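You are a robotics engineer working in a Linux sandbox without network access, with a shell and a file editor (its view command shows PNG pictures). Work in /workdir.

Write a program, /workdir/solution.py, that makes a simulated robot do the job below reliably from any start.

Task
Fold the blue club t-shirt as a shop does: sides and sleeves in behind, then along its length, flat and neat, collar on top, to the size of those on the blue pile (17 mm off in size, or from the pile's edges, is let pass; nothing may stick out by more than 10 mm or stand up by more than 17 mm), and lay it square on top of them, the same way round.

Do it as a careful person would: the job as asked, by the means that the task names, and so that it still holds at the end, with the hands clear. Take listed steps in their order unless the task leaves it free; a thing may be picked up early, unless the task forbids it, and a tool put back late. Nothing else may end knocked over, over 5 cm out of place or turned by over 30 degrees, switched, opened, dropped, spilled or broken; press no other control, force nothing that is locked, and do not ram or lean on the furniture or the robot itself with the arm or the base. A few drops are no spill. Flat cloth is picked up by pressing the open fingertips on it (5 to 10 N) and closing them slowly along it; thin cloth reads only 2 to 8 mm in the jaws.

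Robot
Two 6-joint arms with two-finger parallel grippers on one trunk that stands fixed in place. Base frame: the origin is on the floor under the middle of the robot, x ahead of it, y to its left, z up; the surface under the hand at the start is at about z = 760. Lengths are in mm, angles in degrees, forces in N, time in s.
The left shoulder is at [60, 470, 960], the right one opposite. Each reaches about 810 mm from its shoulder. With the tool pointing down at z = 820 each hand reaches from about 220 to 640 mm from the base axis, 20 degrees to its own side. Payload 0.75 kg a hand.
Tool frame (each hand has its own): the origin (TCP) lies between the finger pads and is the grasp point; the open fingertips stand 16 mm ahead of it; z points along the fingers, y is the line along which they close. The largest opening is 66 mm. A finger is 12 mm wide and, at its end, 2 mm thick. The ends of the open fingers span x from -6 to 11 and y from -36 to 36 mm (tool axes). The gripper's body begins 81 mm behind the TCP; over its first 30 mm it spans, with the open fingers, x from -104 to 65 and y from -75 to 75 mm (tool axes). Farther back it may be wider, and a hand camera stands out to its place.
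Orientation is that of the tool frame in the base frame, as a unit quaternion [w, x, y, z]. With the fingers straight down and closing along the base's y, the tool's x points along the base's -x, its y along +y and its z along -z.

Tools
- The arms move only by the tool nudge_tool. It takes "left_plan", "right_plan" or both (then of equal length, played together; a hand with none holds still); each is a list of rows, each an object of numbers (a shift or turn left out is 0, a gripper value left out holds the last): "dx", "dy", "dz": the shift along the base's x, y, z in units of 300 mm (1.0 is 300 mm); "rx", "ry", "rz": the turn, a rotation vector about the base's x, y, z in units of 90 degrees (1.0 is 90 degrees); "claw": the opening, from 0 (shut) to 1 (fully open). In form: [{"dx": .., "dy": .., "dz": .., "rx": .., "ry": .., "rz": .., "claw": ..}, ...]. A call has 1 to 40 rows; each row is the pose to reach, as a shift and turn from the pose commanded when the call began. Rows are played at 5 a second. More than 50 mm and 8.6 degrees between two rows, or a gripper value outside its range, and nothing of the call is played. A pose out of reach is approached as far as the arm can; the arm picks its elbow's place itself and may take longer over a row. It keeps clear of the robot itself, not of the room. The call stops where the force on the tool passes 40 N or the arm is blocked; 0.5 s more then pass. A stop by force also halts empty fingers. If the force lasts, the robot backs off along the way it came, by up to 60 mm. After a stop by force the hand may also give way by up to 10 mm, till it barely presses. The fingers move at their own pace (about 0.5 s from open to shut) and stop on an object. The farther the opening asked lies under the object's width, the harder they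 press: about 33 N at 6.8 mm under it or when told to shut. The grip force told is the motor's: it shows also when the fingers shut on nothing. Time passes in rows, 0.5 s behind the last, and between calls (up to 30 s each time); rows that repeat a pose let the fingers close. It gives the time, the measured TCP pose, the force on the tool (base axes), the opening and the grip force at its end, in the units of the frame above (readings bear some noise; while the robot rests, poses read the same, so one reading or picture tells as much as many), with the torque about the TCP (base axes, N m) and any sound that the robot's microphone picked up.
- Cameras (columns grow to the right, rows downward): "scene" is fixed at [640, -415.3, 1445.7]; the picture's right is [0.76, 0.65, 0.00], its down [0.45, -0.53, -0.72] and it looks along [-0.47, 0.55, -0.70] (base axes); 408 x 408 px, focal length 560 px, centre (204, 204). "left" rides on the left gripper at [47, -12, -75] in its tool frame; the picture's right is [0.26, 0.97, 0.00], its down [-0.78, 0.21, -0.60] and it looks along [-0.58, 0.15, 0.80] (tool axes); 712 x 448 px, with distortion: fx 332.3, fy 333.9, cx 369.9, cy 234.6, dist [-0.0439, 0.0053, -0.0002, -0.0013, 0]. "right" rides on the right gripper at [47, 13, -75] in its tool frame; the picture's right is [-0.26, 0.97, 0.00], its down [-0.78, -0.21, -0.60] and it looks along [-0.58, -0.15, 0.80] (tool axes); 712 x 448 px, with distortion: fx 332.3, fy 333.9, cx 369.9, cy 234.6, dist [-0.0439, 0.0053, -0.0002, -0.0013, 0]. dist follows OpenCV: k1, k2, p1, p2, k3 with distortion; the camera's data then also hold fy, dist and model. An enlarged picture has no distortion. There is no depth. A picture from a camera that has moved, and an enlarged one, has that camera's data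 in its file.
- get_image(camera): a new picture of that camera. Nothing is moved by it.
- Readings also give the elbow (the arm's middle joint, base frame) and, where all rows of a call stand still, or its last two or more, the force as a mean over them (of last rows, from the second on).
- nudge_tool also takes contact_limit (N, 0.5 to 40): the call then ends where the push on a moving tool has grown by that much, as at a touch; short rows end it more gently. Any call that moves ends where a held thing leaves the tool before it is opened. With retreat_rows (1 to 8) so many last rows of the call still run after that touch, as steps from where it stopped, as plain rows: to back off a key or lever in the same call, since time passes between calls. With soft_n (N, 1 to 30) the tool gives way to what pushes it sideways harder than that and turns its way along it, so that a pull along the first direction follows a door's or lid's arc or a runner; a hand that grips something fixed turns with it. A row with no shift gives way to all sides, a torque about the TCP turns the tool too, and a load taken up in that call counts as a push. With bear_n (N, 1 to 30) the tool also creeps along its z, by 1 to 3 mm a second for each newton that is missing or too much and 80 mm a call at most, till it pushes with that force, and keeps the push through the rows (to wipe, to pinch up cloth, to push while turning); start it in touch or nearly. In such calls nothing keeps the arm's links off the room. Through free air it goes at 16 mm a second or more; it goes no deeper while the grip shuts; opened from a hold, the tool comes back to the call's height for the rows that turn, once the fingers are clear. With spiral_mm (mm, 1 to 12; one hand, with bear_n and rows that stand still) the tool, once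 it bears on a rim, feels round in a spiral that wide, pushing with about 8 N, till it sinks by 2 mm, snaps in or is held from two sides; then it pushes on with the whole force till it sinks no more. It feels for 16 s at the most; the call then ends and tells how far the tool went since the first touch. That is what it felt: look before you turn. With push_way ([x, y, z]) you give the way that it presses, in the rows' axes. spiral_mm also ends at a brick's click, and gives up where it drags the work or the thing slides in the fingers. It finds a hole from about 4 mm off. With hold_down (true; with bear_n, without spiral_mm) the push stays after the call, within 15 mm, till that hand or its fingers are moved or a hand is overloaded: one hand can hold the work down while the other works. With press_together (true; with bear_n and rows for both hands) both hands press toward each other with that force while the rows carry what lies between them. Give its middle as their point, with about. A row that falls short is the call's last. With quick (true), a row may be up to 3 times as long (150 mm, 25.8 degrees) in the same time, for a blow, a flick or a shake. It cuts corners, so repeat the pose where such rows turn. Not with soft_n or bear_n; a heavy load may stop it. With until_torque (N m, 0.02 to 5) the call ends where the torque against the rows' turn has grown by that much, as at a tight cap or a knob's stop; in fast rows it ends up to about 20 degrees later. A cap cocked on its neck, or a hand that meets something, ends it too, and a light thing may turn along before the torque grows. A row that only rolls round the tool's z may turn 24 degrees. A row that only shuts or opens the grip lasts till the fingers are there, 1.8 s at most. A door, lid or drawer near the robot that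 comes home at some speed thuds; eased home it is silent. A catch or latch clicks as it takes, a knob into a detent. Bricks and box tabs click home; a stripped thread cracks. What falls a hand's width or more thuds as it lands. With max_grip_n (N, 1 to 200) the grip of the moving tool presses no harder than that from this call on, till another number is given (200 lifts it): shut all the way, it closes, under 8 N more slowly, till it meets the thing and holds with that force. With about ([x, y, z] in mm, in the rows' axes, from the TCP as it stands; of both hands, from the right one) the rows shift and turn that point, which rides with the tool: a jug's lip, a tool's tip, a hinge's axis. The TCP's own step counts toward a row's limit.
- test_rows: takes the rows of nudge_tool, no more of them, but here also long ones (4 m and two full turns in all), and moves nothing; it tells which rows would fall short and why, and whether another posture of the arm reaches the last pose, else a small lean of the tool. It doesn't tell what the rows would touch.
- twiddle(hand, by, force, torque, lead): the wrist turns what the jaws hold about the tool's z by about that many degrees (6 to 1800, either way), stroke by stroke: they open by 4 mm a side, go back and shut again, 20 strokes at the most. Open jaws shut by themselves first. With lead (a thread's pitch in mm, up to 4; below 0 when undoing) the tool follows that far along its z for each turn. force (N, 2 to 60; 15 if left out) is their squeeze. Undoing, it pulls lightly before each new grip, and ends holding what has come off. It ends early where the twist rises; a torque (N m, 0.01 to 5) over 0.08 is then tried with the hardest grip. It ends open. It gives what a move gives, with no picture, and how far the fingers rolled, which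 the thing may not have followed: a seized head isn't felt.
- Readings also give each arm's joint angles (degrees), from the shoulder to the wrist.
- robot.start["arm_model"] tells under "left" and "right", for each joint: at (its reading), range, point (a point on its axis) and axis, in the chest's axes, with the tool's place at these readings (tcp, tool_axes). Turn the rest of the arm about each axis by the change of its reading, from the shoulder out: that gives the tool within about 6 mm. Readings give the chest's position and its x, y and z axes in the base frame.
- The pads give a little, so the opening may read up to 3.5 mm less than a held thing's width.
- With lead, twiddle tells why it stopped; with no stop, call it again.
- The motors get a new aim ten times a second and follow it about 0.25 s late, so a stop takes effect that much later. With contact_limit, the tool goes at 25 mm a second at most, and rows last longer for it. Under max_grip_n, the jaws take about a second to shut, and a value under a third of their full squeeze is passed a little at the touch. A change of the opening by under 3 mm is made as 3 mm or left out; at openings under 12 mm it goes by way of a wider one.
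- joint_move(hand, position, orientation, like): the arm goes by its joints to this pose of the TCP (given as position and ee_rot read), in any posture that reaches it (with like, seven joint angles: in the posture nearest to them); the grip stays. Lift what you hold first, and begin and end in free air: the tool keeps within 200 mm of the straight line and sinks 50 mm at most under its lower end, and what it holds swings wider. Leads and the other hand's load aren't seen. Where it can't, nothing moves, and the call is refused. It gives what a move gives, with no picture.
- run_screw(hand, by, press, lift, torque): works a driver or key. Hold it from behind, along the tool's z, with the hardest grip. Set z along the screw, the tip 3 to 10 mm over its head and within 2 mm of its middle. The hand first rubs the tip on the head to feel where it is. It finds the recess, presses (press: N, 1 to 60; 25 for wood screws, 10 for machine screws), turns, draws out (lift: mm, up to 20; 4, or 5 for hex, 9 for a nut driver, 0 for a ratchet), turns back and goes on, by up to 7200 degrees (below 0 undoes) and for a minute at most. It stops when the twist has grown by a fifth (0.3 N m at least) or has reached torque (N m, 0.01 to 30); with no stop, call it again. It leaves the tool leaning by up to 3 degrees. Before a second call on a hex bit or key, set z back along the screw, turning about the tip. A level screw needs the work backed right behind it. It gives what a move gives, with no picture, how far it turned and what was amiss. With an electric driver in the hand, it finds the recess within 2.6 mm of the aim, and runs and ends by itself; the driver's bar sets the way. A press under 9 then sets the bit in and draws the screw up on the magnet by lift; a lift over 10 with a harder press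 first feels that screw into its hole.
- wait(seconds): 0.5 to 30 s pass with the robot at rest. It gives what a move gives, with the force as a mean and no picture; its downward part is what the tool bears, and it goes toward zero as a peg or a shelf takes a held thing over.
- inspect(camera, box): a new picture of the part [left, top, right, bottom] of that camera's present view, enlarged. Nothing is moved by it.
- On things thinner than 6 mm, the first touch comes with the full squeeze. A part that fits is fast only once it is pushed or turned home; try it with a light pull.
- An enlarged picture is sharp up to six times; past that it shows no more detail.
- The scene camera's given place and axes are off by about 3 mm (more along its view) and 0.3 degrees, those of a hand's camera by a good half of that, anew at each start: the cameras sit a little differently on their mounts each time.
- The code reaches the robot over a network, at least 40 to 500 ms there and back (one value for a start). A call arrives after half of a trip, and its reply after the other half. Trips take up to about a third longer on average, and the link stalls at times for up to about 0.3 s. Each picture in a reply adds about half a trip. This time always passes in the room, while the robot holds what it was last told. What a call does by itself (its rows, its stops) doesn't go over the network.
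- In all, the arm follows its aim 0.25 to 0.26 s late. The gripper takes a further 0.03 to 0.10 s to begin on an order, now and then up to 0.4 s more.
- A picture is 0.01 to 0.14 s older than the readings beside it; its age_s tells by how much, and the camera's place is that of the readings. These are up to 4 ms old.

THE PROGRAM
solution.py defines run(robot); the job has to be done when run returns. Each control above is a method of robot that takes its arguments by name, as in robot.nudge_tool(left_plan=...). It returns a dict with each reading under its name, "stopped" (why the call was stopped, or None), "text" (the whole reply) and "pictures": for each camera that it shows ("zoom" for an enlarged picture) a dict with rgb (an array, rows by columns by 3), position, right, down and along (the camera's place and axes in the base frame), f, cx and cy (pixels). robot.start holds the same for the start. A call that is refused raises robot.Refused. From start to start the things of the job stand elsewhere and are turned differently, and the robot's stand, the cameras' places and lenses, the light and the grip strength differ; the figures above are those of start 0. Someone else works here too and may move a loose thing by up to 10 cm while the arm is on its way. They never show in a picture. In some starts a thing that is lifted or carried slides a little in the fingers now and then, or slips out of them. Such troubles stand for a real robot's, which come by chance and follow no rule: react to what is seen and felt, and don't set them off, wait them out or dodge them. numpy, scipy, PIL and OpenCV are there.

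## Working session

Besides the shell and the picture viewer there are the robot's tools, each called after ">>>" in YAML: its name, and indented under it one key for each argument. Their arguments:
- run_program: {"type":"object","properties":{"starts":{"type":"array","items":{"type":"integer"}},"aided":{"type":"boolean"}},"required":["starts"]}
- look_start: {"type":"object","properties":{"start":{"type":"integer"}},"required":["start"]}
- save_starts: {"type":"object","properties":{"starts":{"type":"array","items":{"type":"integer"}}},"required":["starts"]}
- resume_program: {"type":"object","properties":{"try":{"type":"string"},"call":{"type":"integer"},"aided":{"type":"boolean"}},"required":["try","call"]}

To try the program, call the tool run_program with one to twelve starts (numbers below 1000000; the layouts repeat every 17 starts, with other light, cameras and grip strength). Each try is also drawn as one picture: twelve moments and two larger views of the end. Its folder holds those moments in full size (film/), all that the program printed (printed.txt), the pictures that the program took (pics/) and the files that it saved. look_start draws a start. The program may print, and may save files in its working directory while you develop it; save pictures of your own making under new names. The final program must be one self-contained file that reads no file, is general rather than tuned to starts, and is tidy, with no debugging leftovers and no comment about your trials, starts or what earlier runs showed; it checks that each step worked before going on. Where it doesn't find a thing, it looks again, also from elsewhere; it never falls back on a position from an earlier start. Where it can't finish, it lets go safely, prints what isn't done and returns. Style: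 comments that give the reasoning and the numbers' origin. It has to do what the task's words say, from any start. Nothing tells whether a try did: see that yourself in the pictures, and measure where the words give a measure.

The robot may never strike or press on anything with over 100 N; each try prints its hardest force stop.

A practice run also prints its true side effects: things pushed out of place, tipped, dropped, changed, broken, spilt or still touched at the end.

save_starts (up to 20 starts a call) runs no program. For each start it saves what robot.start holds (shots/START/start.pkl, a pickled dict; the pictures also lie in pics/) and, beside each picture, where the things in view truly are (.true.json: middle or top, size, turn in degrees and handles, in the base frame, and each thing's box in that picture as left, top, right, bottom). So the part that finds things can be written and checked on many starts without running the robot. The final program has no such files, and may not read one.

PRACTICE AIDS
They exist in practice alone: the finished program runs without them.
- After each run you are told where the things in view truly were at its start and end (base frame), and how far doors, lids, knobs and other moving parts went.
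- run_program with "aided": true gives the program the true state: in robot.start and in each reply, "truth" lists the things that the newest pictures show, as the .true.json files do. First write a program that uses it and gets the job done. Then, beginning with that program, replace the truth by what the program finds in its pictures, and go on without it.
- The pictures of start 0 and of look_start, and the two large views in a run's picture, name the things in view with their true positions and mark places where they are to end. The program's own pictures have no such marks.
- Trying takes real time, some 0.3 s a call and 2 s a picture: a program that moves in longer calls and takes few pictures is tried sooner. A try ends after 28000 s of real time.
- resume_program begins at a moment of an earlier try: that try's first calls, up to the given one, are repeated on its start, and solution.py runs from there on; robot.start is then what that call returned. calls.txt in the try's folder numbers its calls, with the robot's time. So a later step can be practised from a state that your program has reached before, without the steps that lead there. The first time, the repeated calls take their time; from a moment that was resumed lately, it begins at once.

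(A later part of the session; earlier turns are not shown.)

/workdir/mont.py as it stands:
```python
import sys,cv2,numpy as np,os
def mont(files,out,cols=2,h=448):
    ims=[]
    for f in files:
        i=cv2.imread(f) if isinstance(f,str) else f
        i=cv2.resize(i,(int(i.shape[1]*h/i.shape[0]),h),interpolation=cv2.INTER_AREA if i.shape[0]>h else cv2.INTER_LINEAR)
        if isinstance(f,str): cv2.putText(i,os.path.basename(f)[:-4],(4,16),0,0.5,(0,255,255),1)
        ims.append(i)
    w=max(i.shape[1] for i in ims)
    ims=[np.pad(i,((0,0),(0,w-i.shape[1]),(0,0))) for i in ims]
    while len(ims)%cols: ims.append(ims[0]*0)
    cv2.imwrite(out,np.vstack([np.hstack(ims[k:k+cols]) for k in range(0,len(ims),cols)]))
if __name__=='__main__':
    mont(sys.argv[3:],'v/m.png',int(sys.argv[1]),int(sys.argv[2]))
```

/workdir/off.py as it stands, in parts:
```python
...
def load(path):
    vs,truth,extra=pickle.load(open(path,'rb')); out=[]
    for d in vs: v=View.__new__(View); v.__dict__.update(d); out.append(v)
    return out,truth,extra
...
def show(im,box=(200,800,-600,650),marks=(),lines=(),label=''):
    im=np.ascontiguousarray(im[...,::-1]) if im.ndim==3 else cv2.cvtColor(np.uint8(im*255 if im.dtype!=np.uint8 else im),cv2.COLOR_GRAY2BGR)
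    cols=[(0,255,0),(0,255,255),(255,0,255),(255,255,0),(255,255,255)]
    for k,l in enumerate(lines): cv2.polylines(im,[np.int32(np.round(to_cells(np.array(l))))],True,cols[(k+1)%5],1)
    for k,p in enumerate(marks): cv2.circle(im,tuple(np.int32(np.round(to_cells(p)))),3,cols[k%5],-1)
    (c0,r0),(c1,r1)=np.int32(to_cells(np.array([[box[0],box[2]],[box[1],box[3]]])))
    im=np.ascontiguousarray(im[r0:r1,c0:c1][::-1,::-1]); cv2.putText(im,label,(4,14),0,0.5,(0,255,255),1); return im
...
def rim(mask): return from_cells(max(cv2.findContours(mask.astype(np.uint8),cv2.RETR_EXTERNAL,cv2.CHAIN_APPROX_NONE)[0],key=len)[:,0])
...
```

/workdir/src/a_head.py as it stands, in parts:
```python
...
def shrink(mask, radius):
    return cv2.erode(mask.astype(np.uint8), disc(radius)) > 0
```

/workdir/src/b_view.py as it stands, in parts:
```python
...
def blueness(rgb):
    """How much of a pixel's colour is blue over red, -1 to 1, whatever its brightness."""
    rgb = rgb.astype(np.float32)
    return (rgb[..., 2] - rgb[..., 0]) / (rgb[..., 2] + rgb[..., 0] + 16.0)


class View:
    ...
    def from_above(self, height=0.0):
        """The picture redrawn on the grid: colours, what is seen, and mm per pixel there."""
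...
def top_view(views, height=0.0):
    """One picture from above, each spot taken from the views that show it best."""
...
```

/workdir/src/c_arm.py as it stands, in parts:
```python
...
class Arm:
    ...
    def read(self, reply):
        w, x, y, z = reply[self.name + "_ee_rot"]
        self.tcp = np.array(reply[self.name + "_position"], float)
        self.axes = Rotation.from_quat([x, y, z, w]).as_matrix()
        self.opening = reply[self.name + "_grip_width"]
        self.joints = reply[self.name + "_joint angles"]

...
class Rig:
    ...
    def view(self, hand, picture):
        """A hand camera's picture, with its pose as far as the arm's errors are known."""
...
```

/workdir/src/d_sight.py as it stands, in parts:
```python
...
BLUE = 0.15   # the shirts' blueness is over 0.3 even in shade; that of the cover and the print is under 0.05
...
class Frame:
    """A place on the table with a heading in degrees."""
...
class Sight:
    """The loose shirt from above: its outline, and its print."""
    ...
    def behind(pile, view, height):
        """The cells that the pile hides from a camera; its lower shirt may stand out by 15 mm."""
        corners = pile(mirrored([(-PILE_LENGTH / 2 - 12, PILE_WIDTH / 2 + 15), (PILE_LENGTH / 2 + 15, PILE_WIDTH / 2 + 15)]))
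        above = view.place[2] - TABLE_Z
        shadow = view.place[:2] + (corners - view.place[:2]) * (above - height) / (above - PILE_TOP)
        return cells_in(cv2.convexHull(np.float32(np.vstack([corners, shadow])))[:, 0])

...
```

View /workdir/v/m.png

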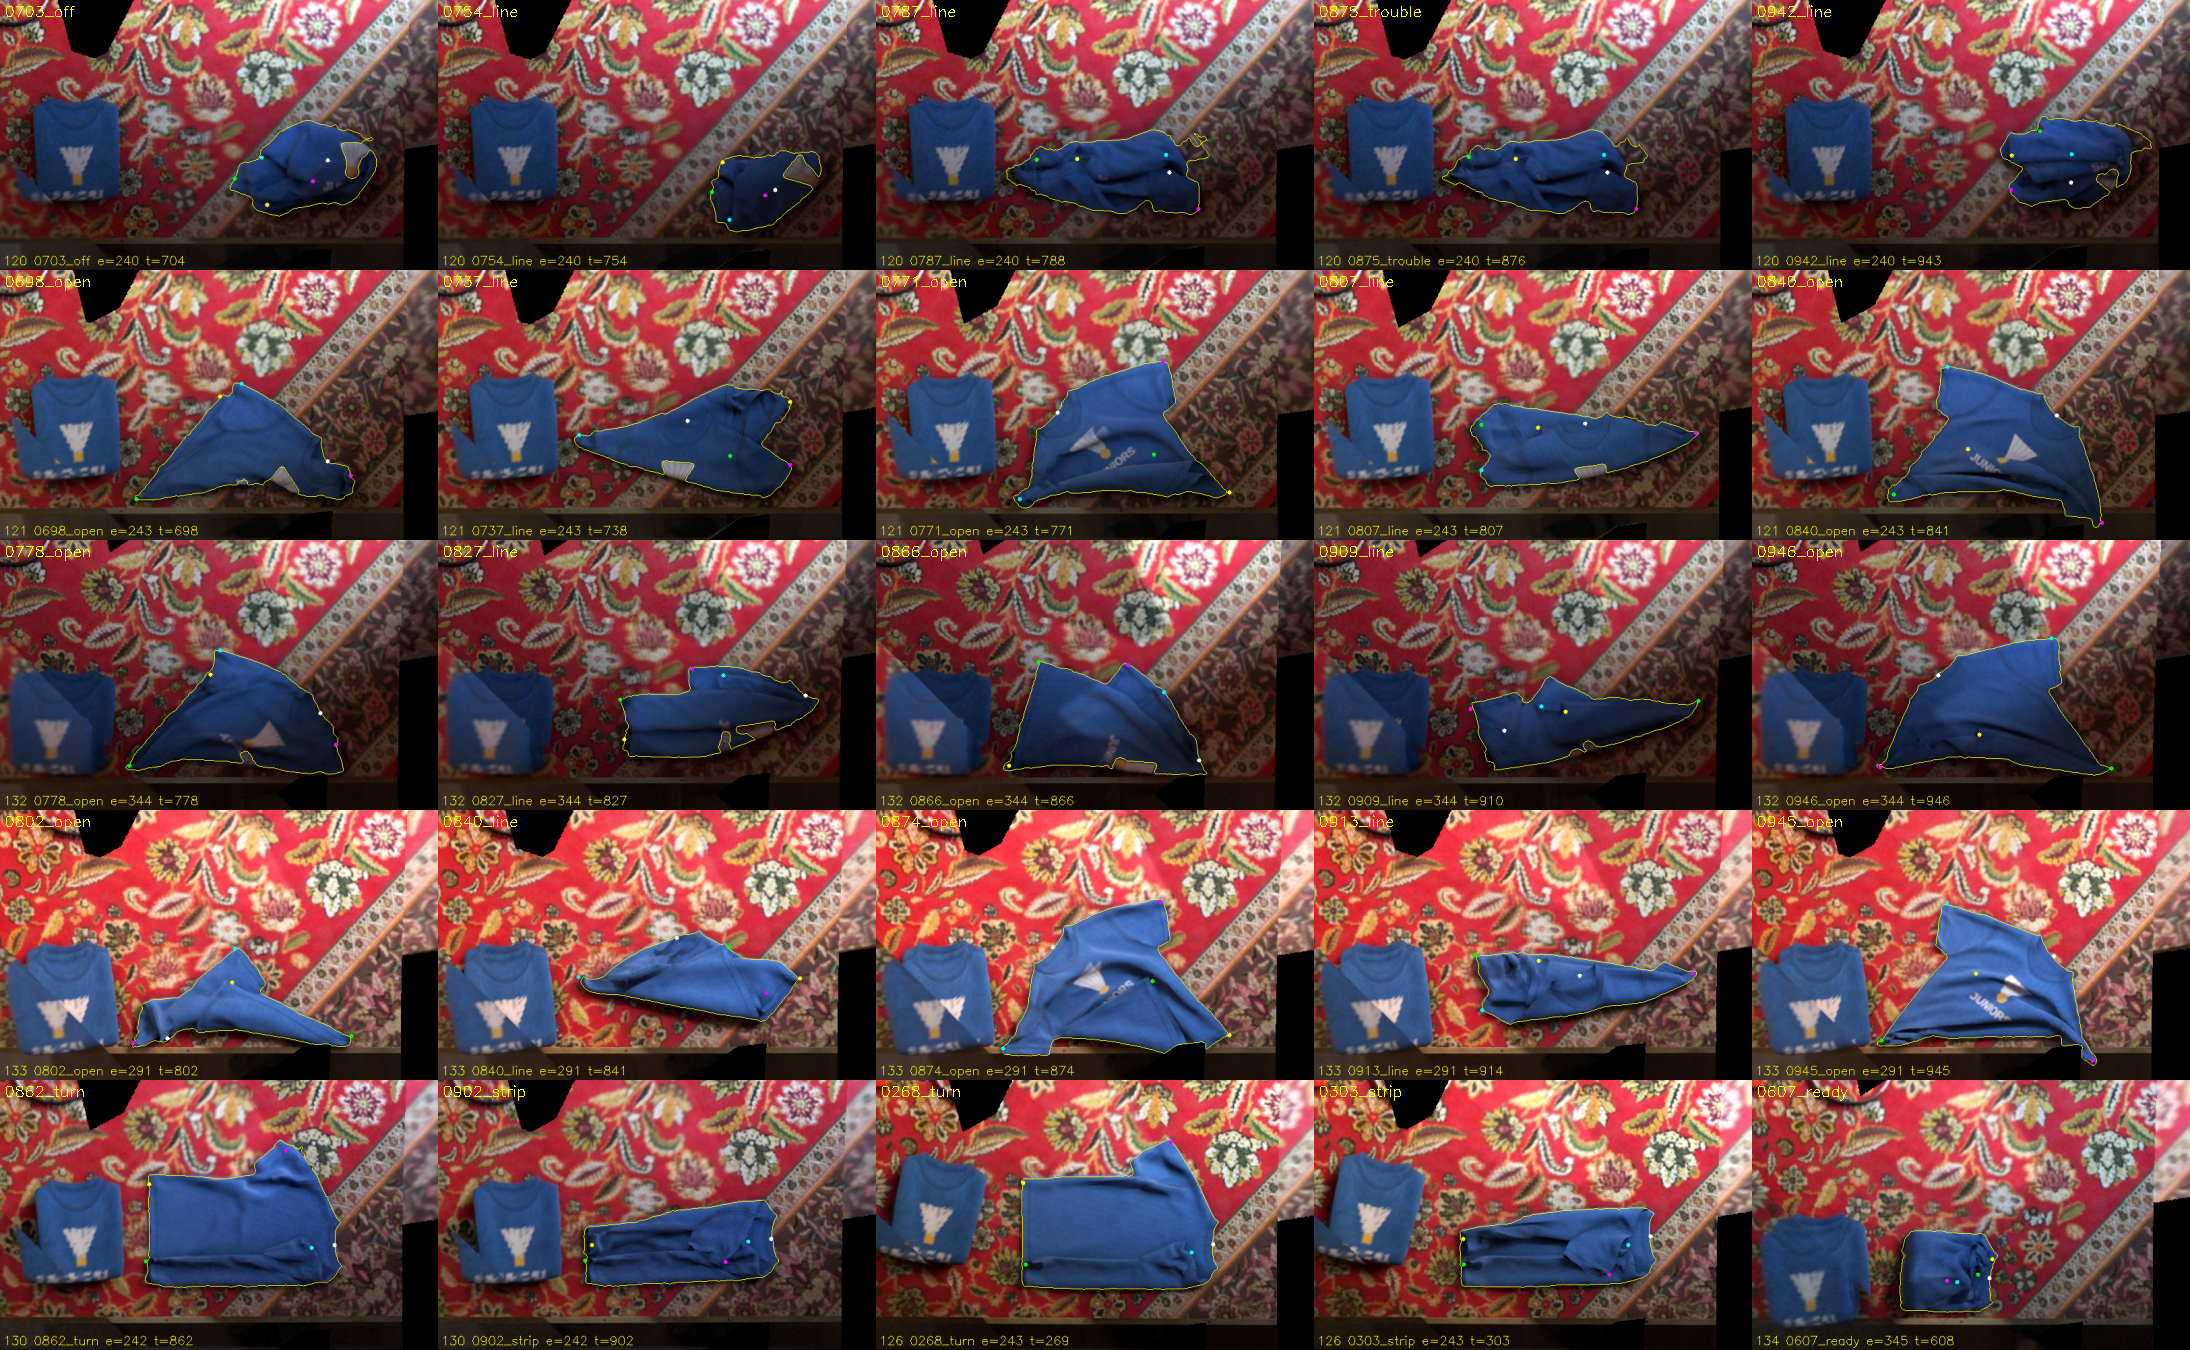

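```bash
cd /workdir; cat > t78.py <<'E'
exec(open('off.py').read())
import builtins
from multiprocessing import Pool
print=lambda *a,**k:None
old=Sight.vote
def vote(self, view, pile, height):
    colours, seen, coarse = view.from_above(height)
    if pile is not None: seen &= ~self.behind(pile, view, height)
    smooth=cv2.GaussianBlur(colours, (0, 0), 0.8)
    tint, light = blueness(smooth), colours.max(2)
    blue = (tint > BLUE * np.clip(light / 70, 0.35, 1)) & (smooth[...,1]>=smooth[...,0]*K)
    return seen * np.where(blue, 1.0, np.where(tint < -0.25, -4.0, -0.9 * (light > 60))), seen, coarse
def go(f):
    global K
    V,T,e=load(f); F=Frame(*e['pile']); Sight.vote=old; a=Sight(V,F); Sight.vote=vote; K=1.1; b=Sight(V,F)
    im=top_view(V,6)[0]; P=im[shrink(a.blue,4)].astype(float); Q=im[a.blue&~b.blue].astype(float)
    return f[14:],int(a.area),int(b.area),np.percentile(P[:,1]/np.maximum(P[:,0],1),[0.5,5,50]).round(2).tolist(),np.median(Q,0) if len(Q) else 0,show(im,(220,620,-620,120),lines=[rim(a.cloth),rim(b.cloth)],label=f[14:])
J=['runs/060_start120/%s.views'%n for n in ('0703_off','0787_line','0875_trouble','0942_line')]+[sorted(glob.glob(d+'/*_line.views'))[0] for d in sorted(glob.glob('runs/060_start*'))+sorted(glob.glob('runs/059_start*'))]
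R=Pool(2).map(go,J)
for r in R: builtins.print(*r[:-1])
R=R[:4]+sorted(R[4:],key=lambda r:r[2]-r[1])[:8]
cv2.imwrite('v/m.png',np.vstack([np.hstack([r[-1] for r in R[i:i+4]]) for i in (0,4,8)]))
E
time python3 t78.py
```

```text
120/0703_off.views 43535 41260 [0.83, 1.2, 1.77] [15. 14. 24.]
120/0787_line.views 57534 55613 [1.0, 1.38, 1.76] [24. 23. 34.]
120/0875_trouble.views 57478 55689 [0.92, 1.36, 1.76] [25. 24. 35.]
120/0942_line.views 45686 42894 [0.67, 1.17, 1.72] [18. 17. 27.]
119/0054_line.views 44102 43355 [1.37, 1.53, 1.73] [39.5 39.  61.5]
120/0060_line.views 65799 63958 [1.16, 1.45, 1.82] [27. 25. 38.]
121/0052_line.views 42041 41485 [0.65, 1.38, 1.69] [25. 27. 36.]
123/0057_line.views 38810 37867 [1.19, 1.65, 1.9] [18. 17. 21.]
125/0054_line.views 57640 56324 [1.29, 1.42, 1.59] [33. 31. 49.]
126/0055_line.views 41303 40497 [1.37, 1.52, 1.72] [18.  16.  24.5]
129/0052_line.views 62833 61917 [1.4, 1.56, 1.81] [42.  40.5 67. ]
130/0055_line.views 60529 58871 [1.25, 1.47, 1.66] [25. 25. 39.]
132/0058_line.views 36942 29349 [0.88, 1.0, 1.45] [17. 16. 25.]
133/0051_line.views 36913 36108 [1.07, 1.35, 1.63] [32. 32. 45.]
134/0059_line.views 66930 65954 [1.0, 1.58, 1.87] [13. 13. 17.]
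135/0058_line.views 38081 37629 [1.13, 1.28, 1.48] [ 66.  74. 101.]
102/0079_line.views 41463 40473 [1.0, 1.24, 1.43] [22. 22. 32.]
103/0057_line.views 51214 50055 [1.38, 1.56, 1.76] [29. 29. 37.]
105/0063_line.views 53385 52400 [1.1, 1.33, 1.74] [37. 36. 55.]
106/0057_line.views 36254 34636 [0.84, 1.35, 1.67] [20. 19. 28.]
107/0061_line.views 51810 50712 [1.08, 1.29, 1.58] [34. 34. 53.]
109/0059_line.views 42518 41611 [1.36, 1.54, 1.76] [29. 31. 38.]
110/0061_line.views 39285 38238 [1.23, 1.38, 1.69] [48. 46. 68.]
111/0058_line.views 65241 64210 [1.33, 1.47, 1.65] [32. 31. 48.]
114/0056_line.views 37881 36918 [1.13, 1.24, 1.45] [35. 37. 52.]
115/0060_line.views 36155 35424 [1.18, 1.48, 1.69] [25. 25. 36.]
116/0057_line.views 35896 34434 [0.88, 1.31, 1.64] [27. 27. 43.]
117/0060_line.views 57325 56484 [1.39, 1.52, 1.72] [32. 33. 48.]
real	0m11.138s
user	0m16.922s
sys	0m2.020s
```

View /workdir/v/m.png

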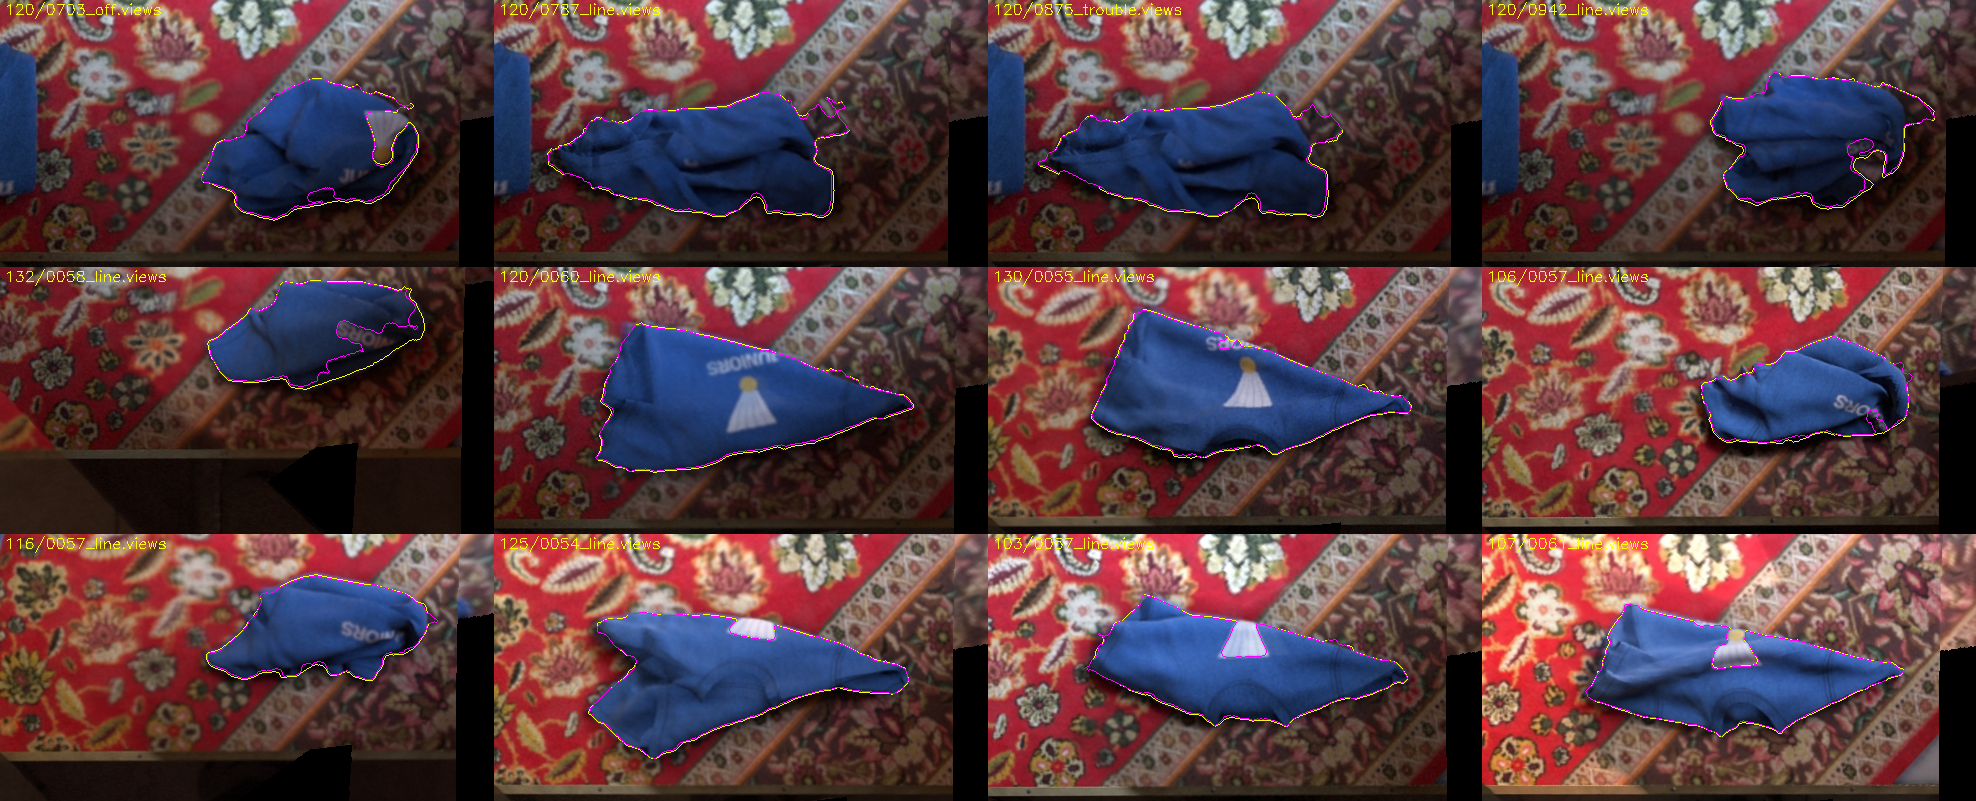

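```bash
cd /workdir; sed -i 's/ \& (smooth\[...,1\]>=smooth\[...,0\]\*K)//; s/-0.9 \* (light > 60))/-0.9 * ((light > 60) | (tint < -0.05)))/' t78.py; python3 t78.py | cut -c1-36 | paste - - -
```

```text
120/0703_off.views 43535 43098 [0.83	120/0787_line.views 57534 54315 [1.0	120/0875_trouble.views 57478 54454 [
120/0942_line.views 45686 43852 [0.6	119/0054_line.views 44102 43969 [1.3	120/0060_line.views 65799 65472 [1.1
121/0052_line.views 42041 39177 [0.6	123/0057_line.views 38810 38637 [1.1	125/0054_line.views 57640 57375 [1.2
126/0055_line.views 41303 41303 [1.3	129/0052_line.views 62833 62606 [1.4	130/0055_line.views 60529 60374 [1.2
132/0058_line.views 36942 36765 [0.8	133/0051_line.views 36913 36900 [1.0	134/0059_line.views 66930 66568 [1.0
135/0058_line.views 38081 38081 [1.1	102/0079_line.views 41463 41445 [1.0	103/0057_line.views 51214 50604 [1.3
105/0063_line.views 53385 53363 [1.1	106/0057_line.views 36254 36036 [0.8	107/0061_line.views 51810 51660 [1.0
109/0059_line.views 42518 42518 [1.3	110/0061_line.views 39285 39116 [1.2	111/0058_line.views 65241 65119 [1.3
114/0056_line.views 37881 37854 [1.1	115/0060_line.views 36155 36155 [1.1	116/0057_line.views 35896 35754 [0.8
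117/0060_line.views 57325 56945 [1.3		
```

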